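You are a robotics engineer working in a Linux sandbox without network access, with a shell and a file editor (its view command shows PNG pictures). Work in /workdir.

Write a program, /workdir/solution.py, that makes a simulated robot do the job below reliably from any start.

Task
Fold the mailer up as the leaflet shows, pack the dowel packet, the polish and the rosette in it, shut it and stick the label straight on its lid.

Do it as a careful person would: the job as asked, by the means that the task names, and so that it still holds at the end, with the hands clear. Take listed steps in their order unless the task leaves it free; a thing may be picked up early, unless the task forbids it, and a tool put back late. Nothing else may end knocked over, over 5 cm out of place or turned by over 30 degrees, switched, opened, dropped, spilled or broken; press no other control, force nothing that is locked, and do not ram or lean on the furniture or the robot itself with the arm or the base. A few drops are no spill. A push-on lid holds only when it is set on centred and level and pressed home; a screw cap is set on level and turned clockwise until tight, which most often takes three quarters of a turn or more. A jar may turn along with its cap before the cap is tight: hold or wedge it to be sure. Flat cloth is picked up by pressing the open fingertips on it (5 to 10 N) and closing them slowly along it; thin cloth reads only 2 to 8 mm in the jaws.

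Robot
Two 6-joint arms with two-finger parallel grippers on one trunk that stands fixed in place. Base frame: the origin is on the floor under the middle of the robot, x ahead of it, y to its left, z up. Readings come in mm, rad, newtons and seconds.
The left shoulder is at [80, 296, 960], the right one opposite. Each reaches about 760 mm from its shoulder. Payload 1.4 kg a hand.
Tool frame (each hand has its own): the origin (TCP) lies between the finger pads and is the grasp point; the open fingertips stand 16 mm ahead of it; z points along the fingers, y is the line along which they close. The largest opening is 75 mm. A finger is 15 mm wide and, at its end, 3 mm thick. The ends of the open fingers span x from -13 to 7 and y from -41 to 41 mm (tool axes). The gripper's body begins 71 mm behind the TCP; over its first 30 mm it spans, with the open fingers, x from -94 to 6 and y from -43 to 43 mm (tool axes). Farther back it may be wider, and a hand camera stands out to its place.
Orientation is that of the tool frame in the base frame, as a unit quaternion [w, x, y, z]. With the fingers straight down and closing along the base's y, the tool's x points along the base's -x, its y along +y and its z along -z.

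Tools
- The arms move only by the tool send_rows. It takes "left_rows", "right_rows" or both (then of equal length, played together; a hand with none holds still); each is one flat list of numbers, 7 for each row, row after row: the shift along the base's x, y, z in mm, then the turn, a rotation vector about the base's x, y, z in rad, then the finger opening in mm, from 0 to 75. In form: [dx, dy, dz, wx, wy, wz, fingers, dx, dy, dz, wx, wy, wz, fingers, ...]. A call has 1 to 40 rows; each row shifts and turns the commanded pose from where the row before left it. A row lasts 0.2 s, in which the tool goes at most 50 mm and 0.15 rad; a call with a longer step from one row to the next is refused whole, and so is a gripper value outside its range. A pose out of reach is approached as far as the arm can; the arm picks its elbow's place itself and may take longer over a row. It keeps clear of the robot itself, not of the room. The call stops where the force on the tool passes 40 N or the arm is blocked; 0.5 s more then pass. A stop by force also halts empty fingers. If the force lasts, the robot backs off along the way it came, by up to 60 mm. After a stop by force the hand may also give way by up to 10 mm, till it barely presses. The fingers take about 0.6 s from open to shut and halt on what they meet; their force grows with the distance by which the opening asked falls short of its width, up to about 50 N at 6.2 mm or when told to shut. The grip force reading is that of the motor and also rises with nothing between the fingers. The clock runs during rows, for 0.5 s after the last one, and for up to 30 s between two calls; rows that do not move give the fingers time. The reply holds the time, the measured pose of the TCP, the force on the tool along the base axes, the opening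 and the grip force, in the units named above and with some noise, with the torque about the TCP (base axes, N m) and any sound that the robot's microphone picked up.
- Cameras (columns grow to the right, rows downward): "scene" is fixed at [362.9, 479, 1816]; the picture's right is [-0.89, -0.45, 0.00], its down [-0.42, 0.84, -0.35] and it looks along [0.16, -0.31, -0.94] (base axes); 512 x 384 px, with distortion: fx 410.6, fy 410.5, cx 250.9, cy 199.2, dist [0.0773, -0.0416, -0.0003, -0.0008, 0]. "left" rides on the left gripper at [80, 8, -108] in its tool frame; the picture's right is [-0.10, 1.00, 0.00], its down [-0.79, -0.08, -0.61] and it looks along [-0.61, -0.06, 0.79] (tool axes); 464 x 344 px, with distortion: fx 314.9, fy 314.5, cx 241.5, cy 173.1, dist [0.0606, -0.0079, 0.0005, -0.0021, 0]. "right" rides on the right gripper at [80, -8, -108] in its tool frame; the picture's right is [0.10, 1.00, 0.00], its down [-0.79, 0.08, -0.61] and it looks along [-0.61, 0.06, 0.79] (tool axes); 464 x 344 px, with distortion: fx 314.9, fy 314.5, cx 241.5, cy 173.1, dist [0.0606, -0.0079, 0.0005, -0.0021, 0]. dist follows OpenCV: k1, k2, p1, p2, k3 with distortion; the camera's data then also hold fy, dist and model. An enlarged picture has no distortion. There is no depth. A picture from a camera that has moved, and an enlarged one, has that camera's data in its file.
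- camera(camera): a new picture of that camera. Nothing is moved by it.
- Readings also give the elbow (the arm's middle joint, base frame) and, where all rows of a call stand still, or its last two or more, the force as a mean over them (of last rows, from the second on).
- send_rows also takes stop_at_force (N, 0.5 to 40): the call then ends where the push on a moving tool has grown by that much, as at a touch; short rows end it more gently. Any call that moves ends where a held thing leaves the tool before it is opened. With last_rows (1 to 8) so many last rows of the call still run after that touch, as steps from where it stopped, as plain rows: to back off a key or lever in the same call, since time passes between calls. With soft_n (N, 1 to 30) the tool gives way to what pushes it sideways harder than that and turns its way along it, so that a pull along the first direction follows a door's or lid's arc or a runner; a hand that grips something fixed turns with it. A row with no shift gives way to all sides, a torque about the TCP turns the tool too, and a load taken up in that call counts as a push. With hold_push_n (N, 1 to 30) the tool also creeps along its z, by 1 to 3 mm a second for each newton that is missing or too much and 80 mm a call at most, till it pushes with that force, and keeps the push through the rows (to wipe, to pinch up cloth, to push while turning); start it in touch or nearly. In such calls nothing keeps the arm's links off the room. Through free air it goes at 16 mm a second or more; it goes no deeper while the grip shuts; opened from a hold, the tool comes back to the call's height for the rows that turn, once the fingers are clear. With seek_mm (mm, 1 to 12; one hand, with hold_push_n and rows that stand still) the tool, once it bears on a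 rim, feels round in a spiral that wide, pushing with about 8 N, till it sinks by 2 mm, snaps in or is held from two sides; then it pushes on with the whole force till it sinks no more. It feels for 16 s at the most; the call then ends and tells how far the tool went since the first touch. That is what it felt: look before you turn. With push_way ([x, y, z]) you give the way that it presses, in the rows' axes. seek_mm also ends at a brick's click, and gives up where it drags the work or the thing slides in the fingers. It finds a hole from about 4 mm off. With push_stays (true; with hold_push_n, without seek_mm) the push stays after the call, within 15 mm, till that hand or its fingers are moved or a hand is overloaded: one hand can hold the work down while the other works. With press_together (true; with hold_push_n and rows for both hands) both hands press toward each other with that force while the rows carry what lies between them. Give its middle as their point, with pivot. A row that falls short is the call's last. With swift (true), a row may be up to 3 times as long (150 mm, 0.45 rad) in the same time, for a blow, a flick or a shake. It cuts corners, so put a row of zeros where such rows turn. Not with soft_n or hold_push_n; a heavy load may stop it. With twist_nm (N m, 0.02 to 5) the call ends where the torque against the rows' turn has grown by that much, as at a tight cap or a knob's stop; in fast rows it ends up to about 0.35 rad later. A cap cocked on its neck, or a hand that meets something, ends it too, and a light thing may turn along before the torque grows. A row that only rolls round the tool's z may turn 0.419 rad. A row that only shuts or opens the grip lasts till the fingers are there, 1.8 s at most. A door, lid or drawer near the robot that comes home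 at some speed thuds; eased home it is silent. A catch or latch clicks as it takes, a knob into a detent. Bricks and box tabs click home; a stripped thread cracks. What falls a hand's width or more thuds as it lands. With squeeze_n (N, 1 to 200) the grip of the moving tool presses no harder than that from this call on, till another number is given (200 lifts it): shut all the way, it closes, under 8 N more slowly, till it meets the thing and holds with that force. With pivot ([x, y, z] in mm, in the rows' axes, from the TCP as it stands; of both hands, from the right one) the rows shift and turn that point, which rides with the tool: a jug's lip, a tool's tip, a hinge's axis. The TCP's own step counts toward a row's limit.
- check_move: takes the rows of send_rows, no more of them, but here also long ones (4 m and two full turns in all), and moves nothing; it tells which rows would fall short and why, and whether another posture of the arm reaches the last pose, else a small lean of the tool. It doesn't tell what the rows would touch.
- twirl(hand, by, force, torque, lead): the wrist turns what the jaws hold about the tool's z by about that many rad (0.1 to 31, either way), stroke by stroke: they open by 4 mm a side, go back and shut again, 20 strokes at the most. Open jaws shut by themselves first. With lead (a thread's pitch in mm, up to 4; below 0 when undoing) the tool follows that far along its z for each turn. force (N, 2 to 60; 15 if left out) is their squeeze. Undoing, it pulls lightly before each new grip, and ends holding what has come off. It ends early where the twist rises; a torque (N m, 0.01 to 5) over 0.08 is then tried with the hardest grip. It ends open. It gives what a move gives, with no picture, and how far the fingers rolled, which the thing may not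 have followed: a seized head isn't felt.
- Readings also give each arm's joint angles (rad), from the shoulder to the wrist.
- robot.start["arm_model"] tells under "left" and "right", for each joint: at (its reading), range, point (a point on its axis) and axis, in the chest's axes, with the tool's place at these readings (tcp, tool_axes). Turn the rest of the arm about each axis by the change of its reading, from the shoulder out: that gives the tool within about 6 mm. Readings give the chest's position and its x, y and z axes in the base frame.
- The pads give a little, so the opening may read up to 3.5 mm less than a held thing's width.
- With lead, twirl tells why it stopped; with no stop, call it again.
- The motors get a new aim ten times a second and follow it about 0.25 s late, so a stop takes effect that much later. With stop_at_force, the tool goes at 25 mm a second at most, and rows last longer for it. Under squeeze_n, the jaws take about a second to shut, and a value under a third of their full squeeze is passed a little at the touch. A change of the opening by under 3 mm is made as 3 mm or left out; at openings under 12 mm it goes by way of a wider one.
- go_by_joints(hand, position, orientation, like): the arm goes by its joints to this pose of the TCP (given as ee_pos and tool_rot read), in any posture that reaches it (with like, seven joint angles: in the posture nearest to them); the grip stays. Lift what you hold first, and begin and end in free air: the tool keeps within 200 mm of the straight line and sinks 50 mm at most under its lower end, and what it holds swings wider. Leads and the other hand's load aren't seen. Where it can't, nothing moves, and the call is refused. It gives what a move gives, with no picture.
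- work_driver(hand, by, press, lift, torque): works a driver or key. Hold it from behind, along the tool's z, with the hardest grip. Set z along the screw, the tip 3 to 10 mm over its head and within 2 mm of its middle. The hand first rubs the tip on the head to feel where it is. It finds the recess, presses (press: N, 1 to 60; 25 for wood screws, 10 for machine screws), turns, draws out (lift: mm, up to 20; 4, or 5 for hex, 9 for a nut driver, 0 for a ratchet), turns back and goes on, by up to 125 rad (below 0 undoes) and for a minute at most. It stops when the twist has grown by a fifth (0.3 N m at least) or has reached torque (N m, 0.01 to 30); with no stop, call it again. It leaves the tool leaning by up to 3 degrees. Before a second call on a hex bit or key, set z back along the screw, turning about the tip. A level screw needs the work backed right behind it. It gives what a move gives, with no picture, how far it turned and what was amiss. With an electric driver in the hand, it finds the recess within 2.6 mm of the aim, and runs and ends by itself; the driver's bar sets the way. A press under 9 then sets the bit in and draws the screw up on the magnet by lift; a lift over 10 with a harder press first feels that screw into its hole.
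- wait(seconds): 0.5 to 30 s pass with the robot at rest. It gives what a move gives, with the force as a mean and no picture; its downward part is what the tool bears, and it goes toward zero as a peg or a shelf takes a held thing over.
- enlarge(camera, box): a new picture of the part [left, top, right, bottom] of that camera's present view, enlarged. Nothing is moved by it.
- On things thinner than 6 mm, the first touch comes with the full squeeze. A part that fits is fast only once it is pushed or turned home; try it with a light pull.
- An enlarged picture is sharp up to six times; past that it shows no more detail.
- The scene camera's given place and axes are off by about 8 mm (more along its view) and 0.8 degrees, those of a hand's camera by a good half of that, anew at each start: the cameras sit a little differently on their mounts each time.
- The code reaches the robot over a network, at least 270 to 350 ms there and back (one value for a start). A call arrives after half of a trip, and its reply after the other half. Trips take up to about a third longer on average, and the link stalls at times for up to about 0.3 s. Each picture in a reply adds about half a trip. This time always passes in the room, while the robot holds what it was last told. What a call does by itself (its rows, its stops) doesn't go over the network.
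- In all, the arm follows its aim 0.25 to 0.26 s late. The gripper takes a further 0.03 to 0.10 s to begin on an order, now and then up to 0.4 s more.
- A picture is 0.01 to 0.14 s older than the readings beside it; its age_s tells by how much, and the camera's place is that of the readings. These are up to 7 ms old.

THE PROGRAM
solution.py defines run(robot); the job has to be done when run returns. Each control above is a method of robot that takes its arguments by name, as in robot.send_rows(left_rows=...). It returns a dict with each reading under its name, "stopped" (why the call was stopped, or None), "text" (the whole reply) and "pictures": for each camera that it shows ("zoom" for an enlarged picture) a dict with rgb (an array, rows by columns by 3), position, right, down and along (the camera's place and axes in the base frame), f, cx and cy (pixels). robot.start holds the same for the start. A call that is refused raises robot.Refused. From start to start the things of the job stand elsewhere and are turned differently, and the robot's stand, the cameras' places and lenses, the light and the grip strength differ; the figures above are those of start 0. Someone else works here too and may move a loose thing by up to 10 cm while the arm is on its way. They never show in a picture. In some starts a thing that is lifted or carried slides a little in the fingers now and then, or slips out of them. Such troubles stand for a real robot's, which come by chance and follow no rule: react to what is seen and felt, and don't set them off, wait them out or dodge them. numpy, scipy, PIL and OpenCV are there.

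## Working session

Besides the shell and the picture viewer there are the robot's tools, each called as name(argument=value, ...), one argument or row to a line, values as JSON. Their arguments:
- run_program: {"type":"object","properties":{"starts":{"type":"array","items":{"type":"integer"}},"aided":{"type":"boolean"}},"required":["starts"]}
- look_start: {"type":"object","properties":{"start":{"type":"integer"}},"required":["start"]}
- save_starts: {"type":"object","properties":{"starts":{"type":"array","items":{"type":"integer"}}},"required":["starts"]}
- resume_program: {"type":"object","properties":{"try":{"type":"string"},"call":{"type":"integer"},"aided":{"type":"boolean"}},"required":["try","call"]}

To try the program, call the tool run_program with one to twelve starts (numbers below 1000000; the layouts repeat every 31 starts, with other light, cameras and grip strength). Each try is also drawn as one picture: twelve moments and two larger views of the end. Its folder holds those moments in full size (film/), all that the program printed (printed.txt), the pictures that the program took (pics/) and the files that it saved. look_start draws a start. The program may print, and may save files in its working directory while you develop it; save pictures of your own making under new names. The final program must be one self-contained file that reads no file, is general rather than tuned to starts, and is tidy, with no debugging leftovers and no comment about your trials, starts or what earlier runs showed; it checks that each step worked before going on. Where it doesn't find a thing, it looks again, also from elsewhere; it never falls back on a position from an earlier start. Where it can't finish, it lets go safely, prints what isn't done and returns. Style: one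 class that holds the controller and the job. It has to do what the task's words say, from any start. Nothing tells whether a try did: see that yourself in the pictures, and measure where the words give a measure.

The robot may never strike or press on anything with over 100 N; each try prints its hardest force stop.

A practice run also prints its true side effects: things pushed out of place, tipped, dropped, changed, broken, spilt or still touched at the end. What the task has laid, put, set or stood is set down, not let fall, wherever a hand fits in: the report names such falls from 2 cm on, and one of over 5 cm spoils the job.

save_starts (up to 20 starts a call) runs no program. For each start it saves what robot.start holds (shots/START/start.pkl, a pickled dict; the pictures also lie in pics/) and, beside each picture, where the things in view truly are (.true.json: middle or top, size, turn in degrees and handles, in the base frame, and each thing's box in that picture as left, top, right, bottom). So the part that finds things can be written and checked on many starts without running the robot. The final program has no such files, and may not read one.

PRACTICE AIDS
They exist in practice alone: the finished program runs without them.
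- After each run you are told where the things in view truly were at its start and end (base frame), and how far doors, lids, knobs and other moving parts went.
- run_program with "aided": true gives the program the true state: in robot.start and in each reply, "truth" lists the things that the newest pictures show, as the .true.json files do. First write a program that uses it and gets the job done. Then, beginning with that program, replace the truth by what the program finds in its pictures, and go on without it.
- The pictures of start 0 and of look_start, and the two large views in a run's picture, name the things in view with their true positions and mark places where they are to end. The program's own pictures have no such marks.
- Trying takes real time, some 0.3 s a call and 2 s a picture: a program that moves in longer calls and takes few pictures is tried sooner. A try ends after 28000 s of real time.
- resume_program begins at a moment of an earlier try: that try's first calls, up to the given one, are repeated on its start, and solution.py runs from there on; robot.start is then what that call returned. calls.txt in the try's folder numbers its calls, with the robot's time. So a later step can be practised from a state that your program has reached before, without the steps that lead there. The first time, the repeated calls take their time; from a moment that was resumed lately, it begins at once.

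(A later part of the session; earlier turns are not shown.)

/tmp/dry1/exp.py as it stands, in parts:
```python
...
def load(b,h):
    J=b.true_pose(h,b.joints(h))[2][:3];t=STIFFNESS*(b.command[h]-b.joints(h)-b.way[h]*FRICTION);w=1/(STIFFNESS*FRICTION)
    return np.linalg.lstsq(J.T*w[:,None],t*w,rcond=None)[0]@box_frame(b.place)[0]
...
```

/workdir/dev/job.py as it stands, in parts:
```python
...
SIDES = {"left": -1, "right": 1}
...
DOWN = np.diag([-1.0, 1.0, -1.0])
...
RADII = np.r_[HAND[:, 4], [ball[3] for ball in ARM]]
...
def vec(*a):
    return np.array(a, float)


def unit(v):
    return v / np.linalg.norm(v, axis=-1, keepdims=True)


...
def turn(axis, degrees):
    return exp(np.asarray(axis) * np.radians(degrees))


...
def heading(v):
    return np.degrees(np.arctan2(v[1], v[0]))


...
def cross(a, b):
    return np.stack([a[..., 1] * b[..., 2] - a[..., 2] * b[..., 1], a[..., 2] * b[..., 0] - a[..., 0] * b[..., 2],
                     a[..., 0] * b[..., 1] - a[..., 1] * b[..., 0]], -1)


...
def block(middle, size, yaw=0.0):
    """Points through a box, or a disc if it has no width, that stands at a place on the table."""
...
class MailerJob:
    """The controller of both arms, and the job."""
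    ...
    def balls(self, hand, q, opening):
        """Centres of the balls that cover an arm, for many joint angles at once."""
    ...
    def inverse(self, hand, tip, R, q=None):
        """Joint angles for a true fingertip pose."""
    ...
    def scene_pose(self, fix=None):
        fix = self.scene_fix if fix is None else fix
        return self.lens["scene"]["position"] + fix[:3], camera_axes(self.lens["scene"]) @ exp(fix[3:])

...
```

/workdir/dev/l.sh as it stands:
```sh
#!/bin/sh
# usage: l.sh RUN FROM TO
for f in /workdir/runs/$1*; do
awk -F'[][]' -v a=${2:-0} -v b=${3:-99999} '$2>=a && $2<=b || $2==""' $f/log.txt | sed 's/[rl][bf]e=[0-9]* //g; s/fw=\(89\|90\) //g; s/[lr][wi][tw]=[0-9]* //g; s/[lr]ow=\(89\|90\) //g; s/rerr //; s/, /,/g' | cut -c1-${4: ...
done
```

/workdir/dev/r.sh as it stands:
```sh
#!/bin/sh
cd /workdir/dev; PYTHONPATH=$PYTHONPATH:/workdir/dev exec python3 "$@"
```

View /workdir/pics/a.png

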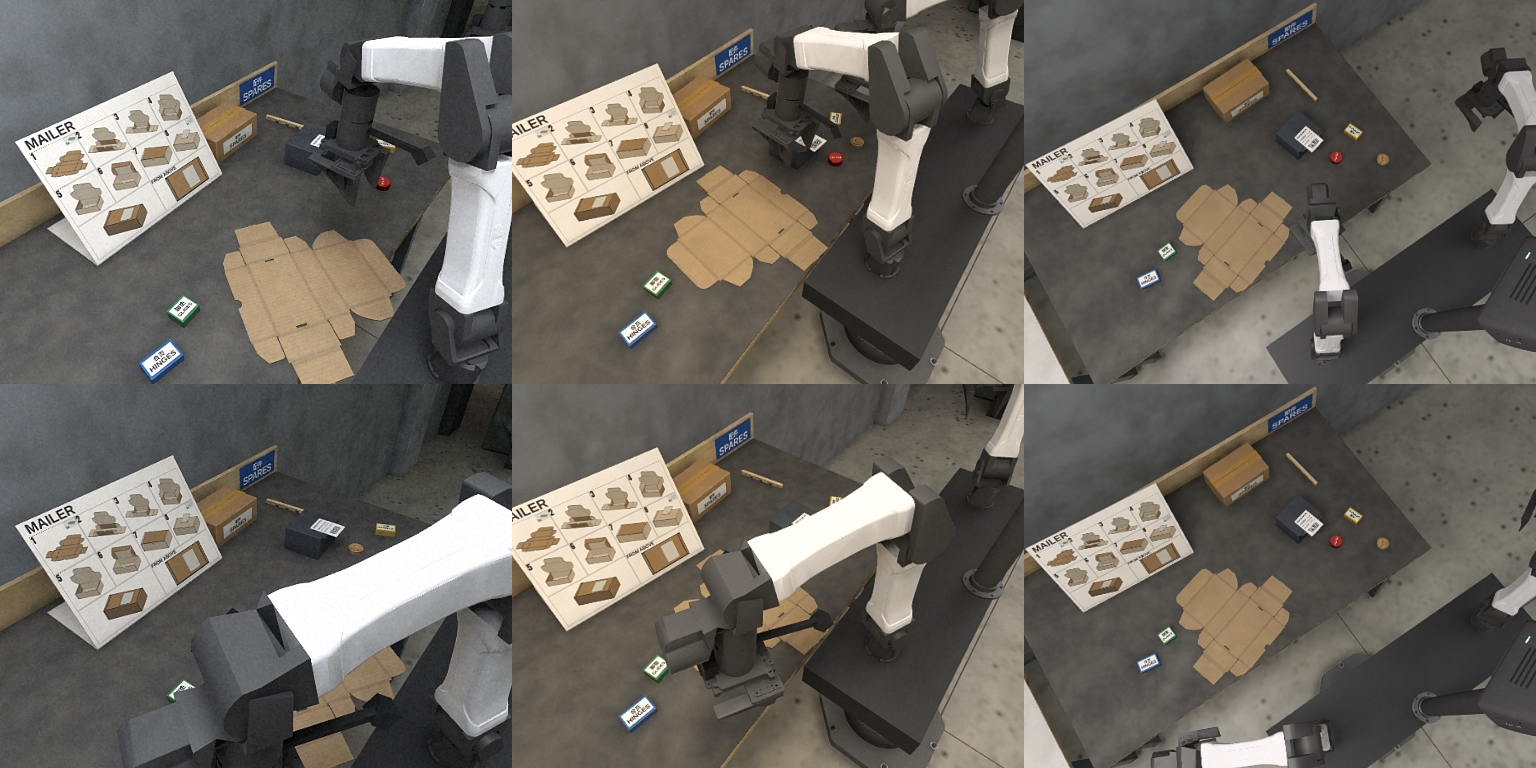

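```bash
cd /workdir/dev; cat > /tmp/x.py <<'E'
from wrap import *
for n in range(31):
    s=pickle.load(open(f'/workdir/shots/{n}/start.pkl','rb'));p=s['pictures']['scene']
    print(n,np.round(p['position']),np.round(p['along'],2),round(p['f']),p['rgb'].shape)
print(s['arm_model']['left']['range'])
E
./r.sh /tmp/x.py; cat src/30_vision.py
```

```text
0 [ 363.  479. 1816.] [ 0.16 -0.31 -0.94] 411 (384, 512, 3)
1 [  26.  446. 2172.] [ 0.28 -0.21 -0.94] 523 (384, 512, 3)
2 [ 164.  189. 2162.] [ 0.22 -0.05 -0.97] 523 (384, 512, 3)
3 [ 226.  298. 1936.] [ 0.22 -0.13 -0.97] 357 (384, 512, 3)
4 [ 277.  431. 1843.] [ 0.21 -0.29 -0.93] 408 (384, 512, 3)
5 [ 165.  611. 1616.] [ 0.32 -0.52 -0.79] 394 (384, 512, 3)
6 [ 196.  856. 1658.] [ 0.42 -0.52 -0.74] 421 (384, 512, 3)
7 [ 121.  436. 2224.] [ 0.25 -0.22 -0.94] 519 (384, 512, 3)
8 [ 240.  159. 1870.] [ 0.25 -0.11 -0.96] 426 (384, 512, 3)
9 [ 314.   72. 1926.] [ 0.17 -0.05 -0.98] 372 (384, 512, 3)
10 [ -46. 1185. 1656.] [ 0.35 -0.69 -0.63] 523 (384, 512, 3)
11 [ 124.  382. 1880.] [ 0.22 -0.31 -0.92] 395 (384, 512, 3)
12 [ -15.  326. 2254.] [ 0.32 -0.14 -0.94] 486 (384, 512, 3)
13 [ 185.  -64. 1912.] [ 0.27  0.12 -0.95] 359 (384, 512, 3)
14 [ 279. 1021. 1658.] [ 0.34 -0.6  -0.72] 462 (384, 512, 3)
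15 [ 297.  522. 1826.] [ 0.24 -0.33 -0.91] 417 (384, 512, 3)
16 [ 178.  201. 1876.] [ 0.19 -0.13 -0.97] 393 (384, 512, 3)
17 [ 313. -641. 1631.] [ 0.19  0.72 -0.66] 523 (384, 512, 3)
18 [ 130.  327. 2140.] [ 0.3  -0.2  -0.93] 523 (384, 512, 3)
19 [ 137.  327. 2192.] [ 0.26 -0.22 -0.94] 491 (384, 512, 3)
20 [ 155.  240. 1779.] [ 0.34 -0.24 -0.91] 384 (384, 512, 3)
21 [ 367.  312. 1945.] [ 0.18 -0.12 -0.98] 429 (384, 512, 3)
22 [ 323.  215. 1798.] [ 0.18 -0.23 -0.96] 396 (384, 512, 3)
23 [ 178.  307. 1883.] [ 0.28 -0.12 -0.95] 374 (384, 512, 3)
24 [ 226.  424. 2260.] [ 0.23 -0.23 -0.95] 475 (384, 512, 3)
25 [ 179. -159. 1882.] [ 0.23  0.21 -0.95] 326 (384, 512, 3)
26 [ 161.  284. 1801.] [ 0.28 -0.24 -0.93] 372 (384, 512, 3)
27 [ 188.  308. 1939.] [ 0.23 -0.1  -0.97] 358 (384, 512, 3)
28 [ 137.  818. 1451.] [ 0.39 -0.64 -0.66] 420 (384, 512, 3)
29 [ 204.   96. 1964.] [ 0.17 -0.01 -0.99] 375 (384, 512, 3)
30 [ 154.  133. 2253.] [ 0.21 -0.05 -0.98] 493 (384, 512, 3)
[[-2.58309, 3.01942], [-1.53589, 2.05949], [0.0, 0.0], [0.03491, 3.05433], [-1.53589, 1.53589], [0.03491, 3.10669], [-2.05949, 2.05949]]

    # ---------------------------------------------------------------- pictures

    def camera_pose(self, hand, q, fix=None):
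        fix = self.fix[hand] if fix is None else fix
        tip, R, _ = self.true_pose(hand, q, fix)
        place, axes = self.mount[hand]
        return tip + R @ (place + fix[12:15] - TIP), R @ axes @ exp(fix[15:18])

    def scene_pose(self, fix=None):
        fix = self.scene_fix if fix is None else fix
        return self.lens["scene"]["position"] + fix[:3], camera_axes(self.lens["scene"]) @ exp(fix[3:])

    def look(self, hand=None, box=None):
        """A picture of a hand's camera or the scene's, with its calibrated pose and the parts that the robot hides."""
        name = hand or "scene"
        if box is None:
            pic = self.call("camera", camera=name)["pictures"][name]
        else:
            pic = self.call("enlarge", camera=name, box=[int(v) for v in box])["pictures"]["zoom"]
        pic["hand"], pic["q"] = hand, hand and self.links(hand)
        pic["at"], pic["R"] = self.camera_pose(hand, pic["q"]) if hand else self.scene_pose()
        pic["hidden"], pic["doubt"] = self.robot_mask(pic), (2.5, 0.008) if hand else (0.1, 1e-4)
        rgb = cv2.GaussianBlur(pic["rgb"].astype(np.float32), (0, 0), 0.7)
        pic["warmth"], pic["light"] = 1.25 * rgb[..., 0] - rgb[..., 2], 100 * np.log(rgb.mean(2) + 20)
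        return pic

    def zoom(self, point, width):
        """An enlarged scene picture that spans about this many mm round a point."""
        lens, (at, R) = self.lens["scene"], self.scene_pose()
        size = np.array(lens["rgb"].shape[1::-1])
        half = size * np.clip(width * lens["f"] / np.linalg.norm(point - at) / size[0], 1 / 6, 1) / 2
        middle = np.clip(pixel((point - at) @ R, lens), half, size - half)
        return self.look(box=[*(middle - half), *(middle + half)])

    def robot_mask(self, pic):
        mask, own = np.zeros(pic["rgb"].shape[:2], np.uint8), pic["hand"]
        if own:
            fix, (place, axes) = self.fix[own], self.mount[own]
            profile = [(-8, 3, 17), (-28, 7, -11), (-53, 19, -41), (-92, 27, -58), (-92, 27, -65)]
            for s, pair in product((1, -1), zip(profile, profile[1:])):
                corners = [(x, s * (self.width(own) / 2 + y), z) for back, thick, z in pair
                           for x in (6, back) for y in (0, thick)]
                uv = pixel((corners - place - fix[12:15]) @ axes @ exp(fix[15:18]), pic)
                cv2.fillConvexPoly(mask, cv2.convexHull(uv.astype(np.int32)), 1)
            mask[int(pic["cy"] + 0.37 * pic["f"]):] = 1
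            mask = cv2.dilate(mask, disc(7 if own in self.apex else 15))
        for hand in SIDES.keys() - {own}:
            d = (self.balls(hand, self.links(hand), self.width(hand)) - pic["at"]) @ pic["R"]
            for point, radius in zip(d, RADII + 6):
                if point[2] > 0.5 * np.linalg.norm(point):
                    size = pic["f"] * radius * np.linalg.norm(point) / point[2] ** 2
                    cv2.circle(mask, tuple(int(v) for v in pixel(point, pic)), int(size), 1, -1)
        return mask

    def outline(self, pic, eye, R, frames):
        """The card's edges in view: panels, points, pixels, ways along and out in the picture, and their kinds."""
        axes, shifts = (np.array(part)[OWNER] for part in zip(*frames.values()))
        P, N = np.einsum("nij,nj->ni", axes, RIM) + shifts, np.einsum("nij,nj->ni", axes, OUTWARD)
        sight = unit(eye - P)
        face = axes[..., 2] * np.sign(dot(sight, axes[..., 2]))[:, None]
        depth, cut_face = (P - eye) @ R[:, 2], CUT * np.maximum(dot(sight, N), 0)
        fluted = (np.abs(OUTWARD[:, 1]) > 0.75) & (CARD * cut_face * pic["f"] > 1.5 * depth)
        P = P + CARD / 2 * face * np.where(fluted, 0, np.where(cut_face > 0, -1, 1))[:, None]
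        uv = pixel((P - eye) @ R, pic)
        k = np.flatnonzero((depth > 30) & (sample(pic["hidden"], uv, 1) == 0) & (CUT | (dot(sight, face) > 0.12)))
        first, far = cast(eye, P[k] - 0.5 * N[k] - eye, frames)
        k = k[(first == OWNER[k]) | ((far - 1) * depth[k] > -2)]
        d, uv, face, N = (P[k] - eye) @ R, uv[k], face[k], N[k]
        along = pixel(d + cross(N, face) @ R, pic) - uv
        out = unit(along[:, ::-1] * [1, -1] + 1e-9)
        beyond = np.where((dot(sight[k], face) > 0.2)[:, None], N, -face)
        out *= np.sign(dot(pixel(d + beyond @ R, pic) - uv, out))[:, None]
        behind, far = cast(eye, rays(uv + out * 1.3 * pic["f"] / d[:, 2:], {**pic, "R": R}), frames)
        gap = far - np.linalg.norm(d, axis=1)
        slant = np.abs(dot(face, np.array([axes[:, 2] for axes, _ in frames.values()])[behind]))
        kind = np.where(fluted[k], FLUTES, np.where(behind < 0, BARE, SHADE))
        seen = (kind != SHADE) | (behind != OWNER[k]) & ((gap > 10) | CUT[k] & (gap > -4) & (slant < 0.9))
        return dict(panel=OWNER[k][seen], point=P[k][seen], uv=uv[seen], along=along[seen], out=out[seen], kind=kind[seen])

    @staticmethod
    def evidence(pic, edges, reach):
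        """How clearly the picture shows each edge at offsets across its expected place; 1 is just enough."""
        offsets = np.arange(-reach - 1, reach + 1.01, 0.5)
        across = edges["uv"][:, None] + offsets[:, None] * edges["out"][:, None]
        bare, shade, flutes = (edges["kind"] == kind for kind in (BARE, SHADE, FLUTES))
        found = np.zeros((len(across), len(offsets) - 4))
        warmth, light = sample(pic["warmth"], across[bare], np.nan), sample(pic["light"], across[shade], np.nan)
        found[bare], found[shade] = (warmth[:, :-4] - warmth[:, 4:]) / 10, np.abs(light[:, :-4] - light[:, 4:]) / 6
        along = np.arange(-4.5, 4.6, 1.5)[:, None, None, None] * edges["along"][flutes, None]
        light = sample(pic["light"], across[flutes] + along, np.nan)
        ripple = np.nan_to_num(np.sqrt(np.mean(np.diff(light, 2, axis=0) ** 2, 0)))
        found[flutes] = uniform_filter1d(ripple, 5, axis=1)[:, 2:-2] / 6
        return offsets[2:-2], np.nan_to_num(found) * (sample(pic["hidden"], across[:, 2:-2], 1) == 0)

    def fit_edges(self, pics, reaches, shift=(0, 0), hinges=None, start=None):
        """Fit the mailer's place, some folds and the cameras' poses to pictures, each within its spread."""
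        hinges, start = hinges or {}, start or dict(place=self.place, angles=self.angles)
        n = 3 + len(hinges)
        spread = np.r_[shift[0], shift[0], shift[1], list(hinges.values()),
                       np.repeat([pic["doubt"] for pic in pics], 3)] + 1e-6
        x = np.zeros(len(spread))
        x[n:n + len(start.get("mounts", ()))] = start.get("mounts", ())

        def state():
            M, origin = box_frame(start["place"] + x[:3])
            folds = {name: start["angles"][name] + a for name, a in zip(hinges, x[3:])}
            return start["place"] + x[:3], {**start["angles"], **folds}, [
                ((pic["at"] + pic["R"] @ own[:3] - origin) @ M, M.T @ pic["R"] @ exp(own[3:]))
                for pic, own in zip(pics, x[n:].reshape(-1, 6))]

        for reach in reaches:
            (place, angles, cameras), rows = state(), []
            frames = panel_frames(angles)
            for i, (pic, (eye, R)) in enumerate(zip(pics, cameras)):
                edges = self.outline(pic, eye, R, frames)
                offsets, clear = self.evidence(pic, edges, reach)
                j = np.argmax(np.minimum(clear, 3 + clear / 4) * np.exp(-0.5 * (offsets / reach) ** 2), 1)
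                j = j.clip(1, len(offsets) - 2)
                a, b, c = (clear[np.arange(len(j)), j + step] for step in (-1, 0, 1))
                offset = offsets[j] + 0.5 * np.clip(0.5 * (a - c) / np.minimum(a - 2 * b + c, -1e-3), -1, 1)
                P, d = edges["point"], (edges["point"] - eye) @ R
                moves = [*(box_frame(place)[0][:2] @ R), np.radians(cross(Z, P)) @ R]
                for name in hinges:
                    axes, t = frames[name]
                    swing = cross(axes @ PANELS[name]["axis"], P - axes @ PANELS[name]["hinge"] - t)
                    moves.append(np.radians(swing) @ R * RIDES[name][edges["panel"], None])
                moves += [-axis for axis in (X, Y, Z)] + [-cross(axis, d) for axis in (X, Y, Z)]
                J = np.zeros((len(P), len(x)))
                J[:, np.r_[:n, n + 6 * i:n + 6 * i + 6]] = np.stack(
                    [dot(pixel(d + 1e-5 * move, pic) - edges["uv"], edges["out"]) / 1e-5 for move in moves], 1)
                weight = (b > 1) * np.where(edges["kind"] == SHADE, 0.08, 0.25)
                rows.append((J, offset, weight, np.maximum(1.2, 0.8 * pic["f"] / d[:, 2]), edges["panel"], b))
            J, offset, weight, leeway, panel, clear = (np.concatenate(part) for part in zip(*rows))
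            change = np.zeros(len(x))
            for _ in range(6):
                w = weight / (1 + ((offset - J @ change) / max(0.5, reach / 5)) ** 2) / max(0.5, reach / 3) ** 2
                H = J.T @ (J * w[:, None])
                change = np.linalg.solve(H + np.diag(spread ** -2), J.T @ (w * offset) - x * spread ** -2)
            x += change
        place, angles, cameras = state()
        return dict(place=place, angles=angles, cameras=cameras, mounts=x[n:], H=H, panel=panel,
                    spread=dict(zip(hinges, np.sqrt(np.diag(np.linalg.inv(H + np.diag(spread ** -2))))[3:])),
                    hit=np.clip(clear - 0.5, 0, 1) * (np.abs(offset - J @ change) < leeway))

    # ---------------------------------------------------------------- calibration

    def sight(self, pic):
        """Add a picture of the flat blank to the calibration's data."""
        fit = self.fit_edges([{**pic, "doubt": (20, 0.08)}], (30, 20, 12, 8, 5, 3, 2, 2))
        if fit["hit"].sum() < max(50, (0.7 if pic["hand"] else 0.4) * len(fit["hit"])):
            return False
        slack, (eye, R) = np.repeat((0.5, 0.002) if pic["hand"] else (0.1, 1e-4), 3), fit["cameras"][0]
        spread = np.linalg.inv(fit["H"][3:, 3:] + np.diag(np.repeat((1e-3, 10.0), 3))) + np.diag(slack ** 2)
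        self.sightings.append(dict(hand=pic["hand"], q=pic["q"], eye=eye, R=R,
                                   weight=np.linalg.cholesky(np.linalg.inv(spread)).T))
        return True

    def find_apexes(self, hand, pics):
        """The two fingertips' pixels, from pictures in which card lies behind them."""
        image = np.max([pic["warmth"] for pic in pics], 0)
        place, axes = self.mount[hand]
        found = []
        for s in (1, -1):
            point = vec(4, s * (self.width(hand) / 2 + 1.3), 16)
            u, v = pixel((point - place) @ axes, self.lens[hand]).astype(int)
            patch = cv2.resize(image[v - 30:v + 40, u - 30:u + 30], None, fx=4, fy=4, interpolation=cv2.INTER_CUBIC)
            dark = (patch < np.percentile(patch, [3, 60]).mean()).astype(np.uint8)
            _, labels, stats, _ = cv2.connectedComponentsWithStats(dark)
            ys, xs = np.nonzero(labels == 1 + np.argmax(stats[1:, cv2.CC_STAT_AREA]))
            top = ys < ys.min() + 10
            if ys.min() == 0 or np.ptp(xs[top]) > 50:
                return
            found.append((point, vec(u - 30 + (xs[top].mean() + 0.5) / 4 - 0.5, v - 30 + ys.min() / 4 - 0.5)))
        self.apex[hand] = found

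    def calibrate(self):
        """Fit both arms' errors, the cameras' mounts and the blank's place to all sightings."""
        n = len(ARM_ERRORS)
        scale = np.r_[ARM_ERRORS, ARM_ERRORS, [9.0] * 3, [0.012] * 3, 100, 100, 30]
        usual = np.r_[ARM_USUAL, ARM_USUAL, np.zeros(6), self.place]

        def split(y):
            x = usual + y * scale
            return {"left": x[:n], "right": x[n:2 * n]}, x[2 * n:-3], x[-3:]

        def misfit(y):
            fixes, scene_fix, place = split(y)
            (M, origin), out = box_frame(place), [y]
            for s in self.sightings:
                at, R = self.camera_pose(s["hand"], s["q"], fixes[s["hand"]]) if s["hand"] else self.scene_pose(scene_fix)
                e = s["weight"] @ np.r_[((at - origin) @ M - s["eye"]) @ s["R"], log(s["R"].T @ M.T @ R)]
                out.append(e / (1 + e @ e / 30) ** 0.25)
            for hand, found in self.apex.items():
                for point, uv in found:
                    d = (point - self.mount[hand][0] - fixes[hand][12:15]) @ self.mount[hand][1] @ exp(fixes[hand][15:18])
                    out.append((pixel(d, self.lens[hand]) - uv) / 0.4)
            return np.concatenate(out)

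        start = (np.r_[self.fix["left"], self.fix["right"], self.scene_fix, self.place] - usual) / scale
        fit = least_squares(misfit, start, max_nfev=8, xtol=1e-3, ftol=1e-3)
        self.fix, self.scene_fix, self.place = split(fit.x)
        return fit.cost

    def views(self, hand, target, spread, distances, count=4000):
        """Random postures whose camera looks at about a point: joint angles, camera places and axes."""
        place, axes = self.mount[hand]
        Rs = leaning(self.rng, 55, count)
        gaze = Rs @ axes @ unit(vec(0, -0.22, 1))
        eyes = target + self.rng.uniform(-spread, spread, (count, 3)) * [1, 1, 0]
        eyes -= gaze * self.rng.uniform(*distances, (count, 1))
        q, slack = self.solve(hand, eyes - Rs @ (place - TIP), Rs)
        k = np.flatnonzero((slack > 0.2) & (gaze[:, 2] < -0.5))
        k = k[self.gaps(self.balls(hand, q[k], self.grip[hand]), *self.surroundings(hand)).min(1) > 35]
        return q[k], eyes[k], Rs[k] @ axes

    def in_view(self, hand, points, eyes, Rs):
        """Which points fall into the part of the picture that is free of the fingers, for each of the views."""
        lens = self.lens[hand]
        d = (points - eyes[:, None]) @ Rs
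        uv = pixel(d, lens)
        return (d[..., 2] > 60) & (uv > 10).all(-1) & (uv < (2 * lens["cx"] - 20, 1.1 * lens["cy"])).all(-1)

    def survey(self, hand, count=10):
        """Photograph the flat blank from varied postures of this hand, and calibrate."""
        M, origin = box_frame(self.place)
        rim = np.concatenate([panel["rim"][::3] for panel in PANELS.values()]) @ M.T + origin
        q, eyes, Rs = self.views(hand, origin + M @ BALANCE, 90, (230, 400))
        seen = self.in_view(hand, rim, eyes, Rs) & (np.linalg.norm(rim - eyes[:, None], axis=-1) < 480)
        shares = seen.mean(1) * (Rs[:, 2, 2] < -0.6)
        k = np.flatnonzero(shares > min(0.3, 0.5 * shares.max()))[:8 * count]
        if len(k) < count:
            raise Failure(f"the {hand} camera cannot see the blank")
        q, scale, chosen = q[k], vec(2, 2, 1, 1, 1, 0.6), [np.argmax(shares[k])]
        while len(chosen) < count:
            chosen.append(np.argmax(cdist(q * scale, q[chosen] * scale).min(1)))
        pics, good = [], 0
        while chosen:
            nearest = min(chosen, key=lambda i: np.abs(q[i] - self.aim[hand]).max()) if pics else chosen[0]
            chosen.remove(nearest)
            self.travel(hand, q[nearest], 75)
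            pics.append(self.look(hand))
            good += self.sight(pics[-1])
            if len(pics) in (1, 3):
                self.calibrate()
        self.find_apexes(hand, pics)
        cost = self.calibrate()
        self.note("survey", hand, good, cost, hand in self.apex)
        if good < count / 2:
            raise Failure(f"the {hand} camera does not make out the blank")
```

```bash
cd /workdir/dev; cat > /tmp/x.py <<'E'
from wrap import *
class R: pass
for n in range(31):
    r=R();r.start=pickle.load(open(f'/workdir/shots/{n}/start.pkl','rb'));b=MailerJob(r);eye=b.scene_pose()[0]
    zone=block(vec(450,0,800),(520,1000,0))
    zone=np.array([[x,y,760] for x in range(200,720,30) for y in range(-500,501,30)],float)
    o=[]
    for hand in SIDES:
        for a in(63,80,97,114,130):
            out=turn(Z,-a*SIDES[hand])@X
            q=b.inverse(hand,b.chain[hand]['foot']+270*out,turn(Z,heading(out))@DOWN)
            B=b.balls(hand,q,75)-eye;S=unit(zone-eye)
            o.append(int(100*(np.linalg.norm(cross(S[:,None],B),axis=-1)<RADII+6).any(1).mean()))
    print(n,o[:5],o[5:])
E
./r.sh /tmp/x.py; for n in 37; do ./l.sh 098_start$n 0 9999 200; done
```

```text
0 [0, 0, 0, 0, 0] [0, 0, 0, 0, 0]
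1 [2, 0, 0, 0, 0] [0, 0, 0, 0, 0]
2 [0, 0, 0, 0, 0] [0, 0, 0, 0, 0]
3 [0, 0, 0, 0, 0] [0, 0, 0, 0, 0]
4 [0, 0, 0, 0, 0] [0, 0, 0, 0, 0]
5 [4, 0, 0, 0, 0] [0, 0, 0, 0, 0]
6 [8, 0, 0, 0, 0] [0, 0, 0, 0, 0]
7 [0, 0, 0, 0, 0] [0, 0, 0, 0, 0]
8 [0, 0, 0, 0, 0] [0, 0, 0, 0, 0]
9 [0, 0, 0, 0, 0] [0, 0, 0, 0, 0]
10 [50, 28, 3, 0, 0] [0, 0, 0, 0, 0]
11 [0, 0, 0, 0, 0] [0, 0, 0, 0, 0]
12 [1, 0, 0, 0, 0] [0, 0, 0, 0, 0]
13 [0, 0, 0, 0, 0] [0, 0, 0, 0, 0]
14 [4, 0, 0, 0, 0] [0, 0, 0, 0, 0]
15 [0, 0, 0, 0, 0] [0, 0, 0, 0, 0]
16 [0, 0, 0, 0, 0] [0, 0, 0, 0, 0]
17 [0, 0, 0, 0, 0] [0, 0, 0, 0, 0]
18 [0, 0, 0, 0, 0] [0, 0, 0, 0, 0]
19 [0, 0, 0, 0, 0] [0, 0, 0, 0, 0]
20 [0, 0, 0, 0, 0] [0, 0, 0, 0, 0]
21 [0, 0, 0, 0, 0] [0, 0, 0, 0, 0]
22 [0, 0, 0, 0, 0] [0, 0, 0, 0, 0]
23 [0, 0, 0, 0, 0] [0, 0, 0, 0, 0]
24 [0, 0, 0, 0, 0] [0, 0, 0, 0, 0]
25 [0, 0, 0, 0, 0] [0, 0, 0, 0, 0]
26 [0, 0, 0, 0, 0] [0, 0, 0, 0, 0]
27 [0, 0, 0, 0, 0] [0, 0, 0, 0, 0]
28 [42, 2, 0, 0, 0] [0, 0, 0, 0, 0]
29 [0, 0, 0, 0, 0] [0, 0, 0, 0, 0]
30 [0, 0, 0, 0, 0] [0, 0, 0, 0, 0]
[4] sight True [476.6,304.1,-72.6]
[27] survey left 10 38.3 True
[29] unmoved? 401.5 402 [0.0,-0.1,0.0]
[29] FAILURE the right camera cannot see the blank ['get_ready','survey']
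[31] sight True [491.4,321.5,-73.1]
[54] survey left 10 40.5 True
[56] unmoved? 401.5 402 [0.1,-0.2,0.0]
[56] FAILURE the right camera cannot see the blank ['get_ready','survey']
[58] sight True [493.6,323.6,-73.2]
[81] survey left 10 42.5 True
[83] unmoved? 401.6 402 [-0.0,-0.1,0.0]
[83] FAILURE the right camera cannot see the blank ['get_ready','survey']
[85] sight True [493.7,324.1,-73.1]
[108] survey left 10 46.8 True
[110] unmoved? 401.6 402 [-0.0,-0.1,0.0]
[110] FAILURE the right camera cannot see the blank ['get_ready','survey']
[112] sight True [493.8,324.9,-73.1]
[134] survey left 10 45.6 True
[136] unmoved? 401.6 402 [-0.0,-0.1,0.0]
[136] FAILURE the right camera cannot see the blank ['get_ready','survey']
[138] sight True [493.6,323.9,-73.1]
[160] survey left 10 46.5 True
[162] unmoved? 401.6 402 [-0.0,-0.1,0.0]
[162] FAILURE the right camera cannot see the blank ['get_ready','survey']
[162] Traceback (most recent call last):
  File "/workdir/dev/wrap.py",line 88,in go_on
    s.persist(step);s.mark('STEP '+name)
    ~~~~~~~~~^^^^^^
  File "/workdir/dev/job.py",line 2635,in persist
    raise failure
  File "/workdir/dev/job.py",line 2629,in persist
    if not step():
           ~~~~^^
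  File "/workdir/dev/job.py",line 2378,in get_ready
    self.survey(hand)
    ~~~~~~~~~~~^^^^^^
  File "/workdir/dev/job.py",line 1075,in survey
    raise Failure(f"the {hand} camera cannot see the blank")
job.Failure: the right camera cannot see the blank
```

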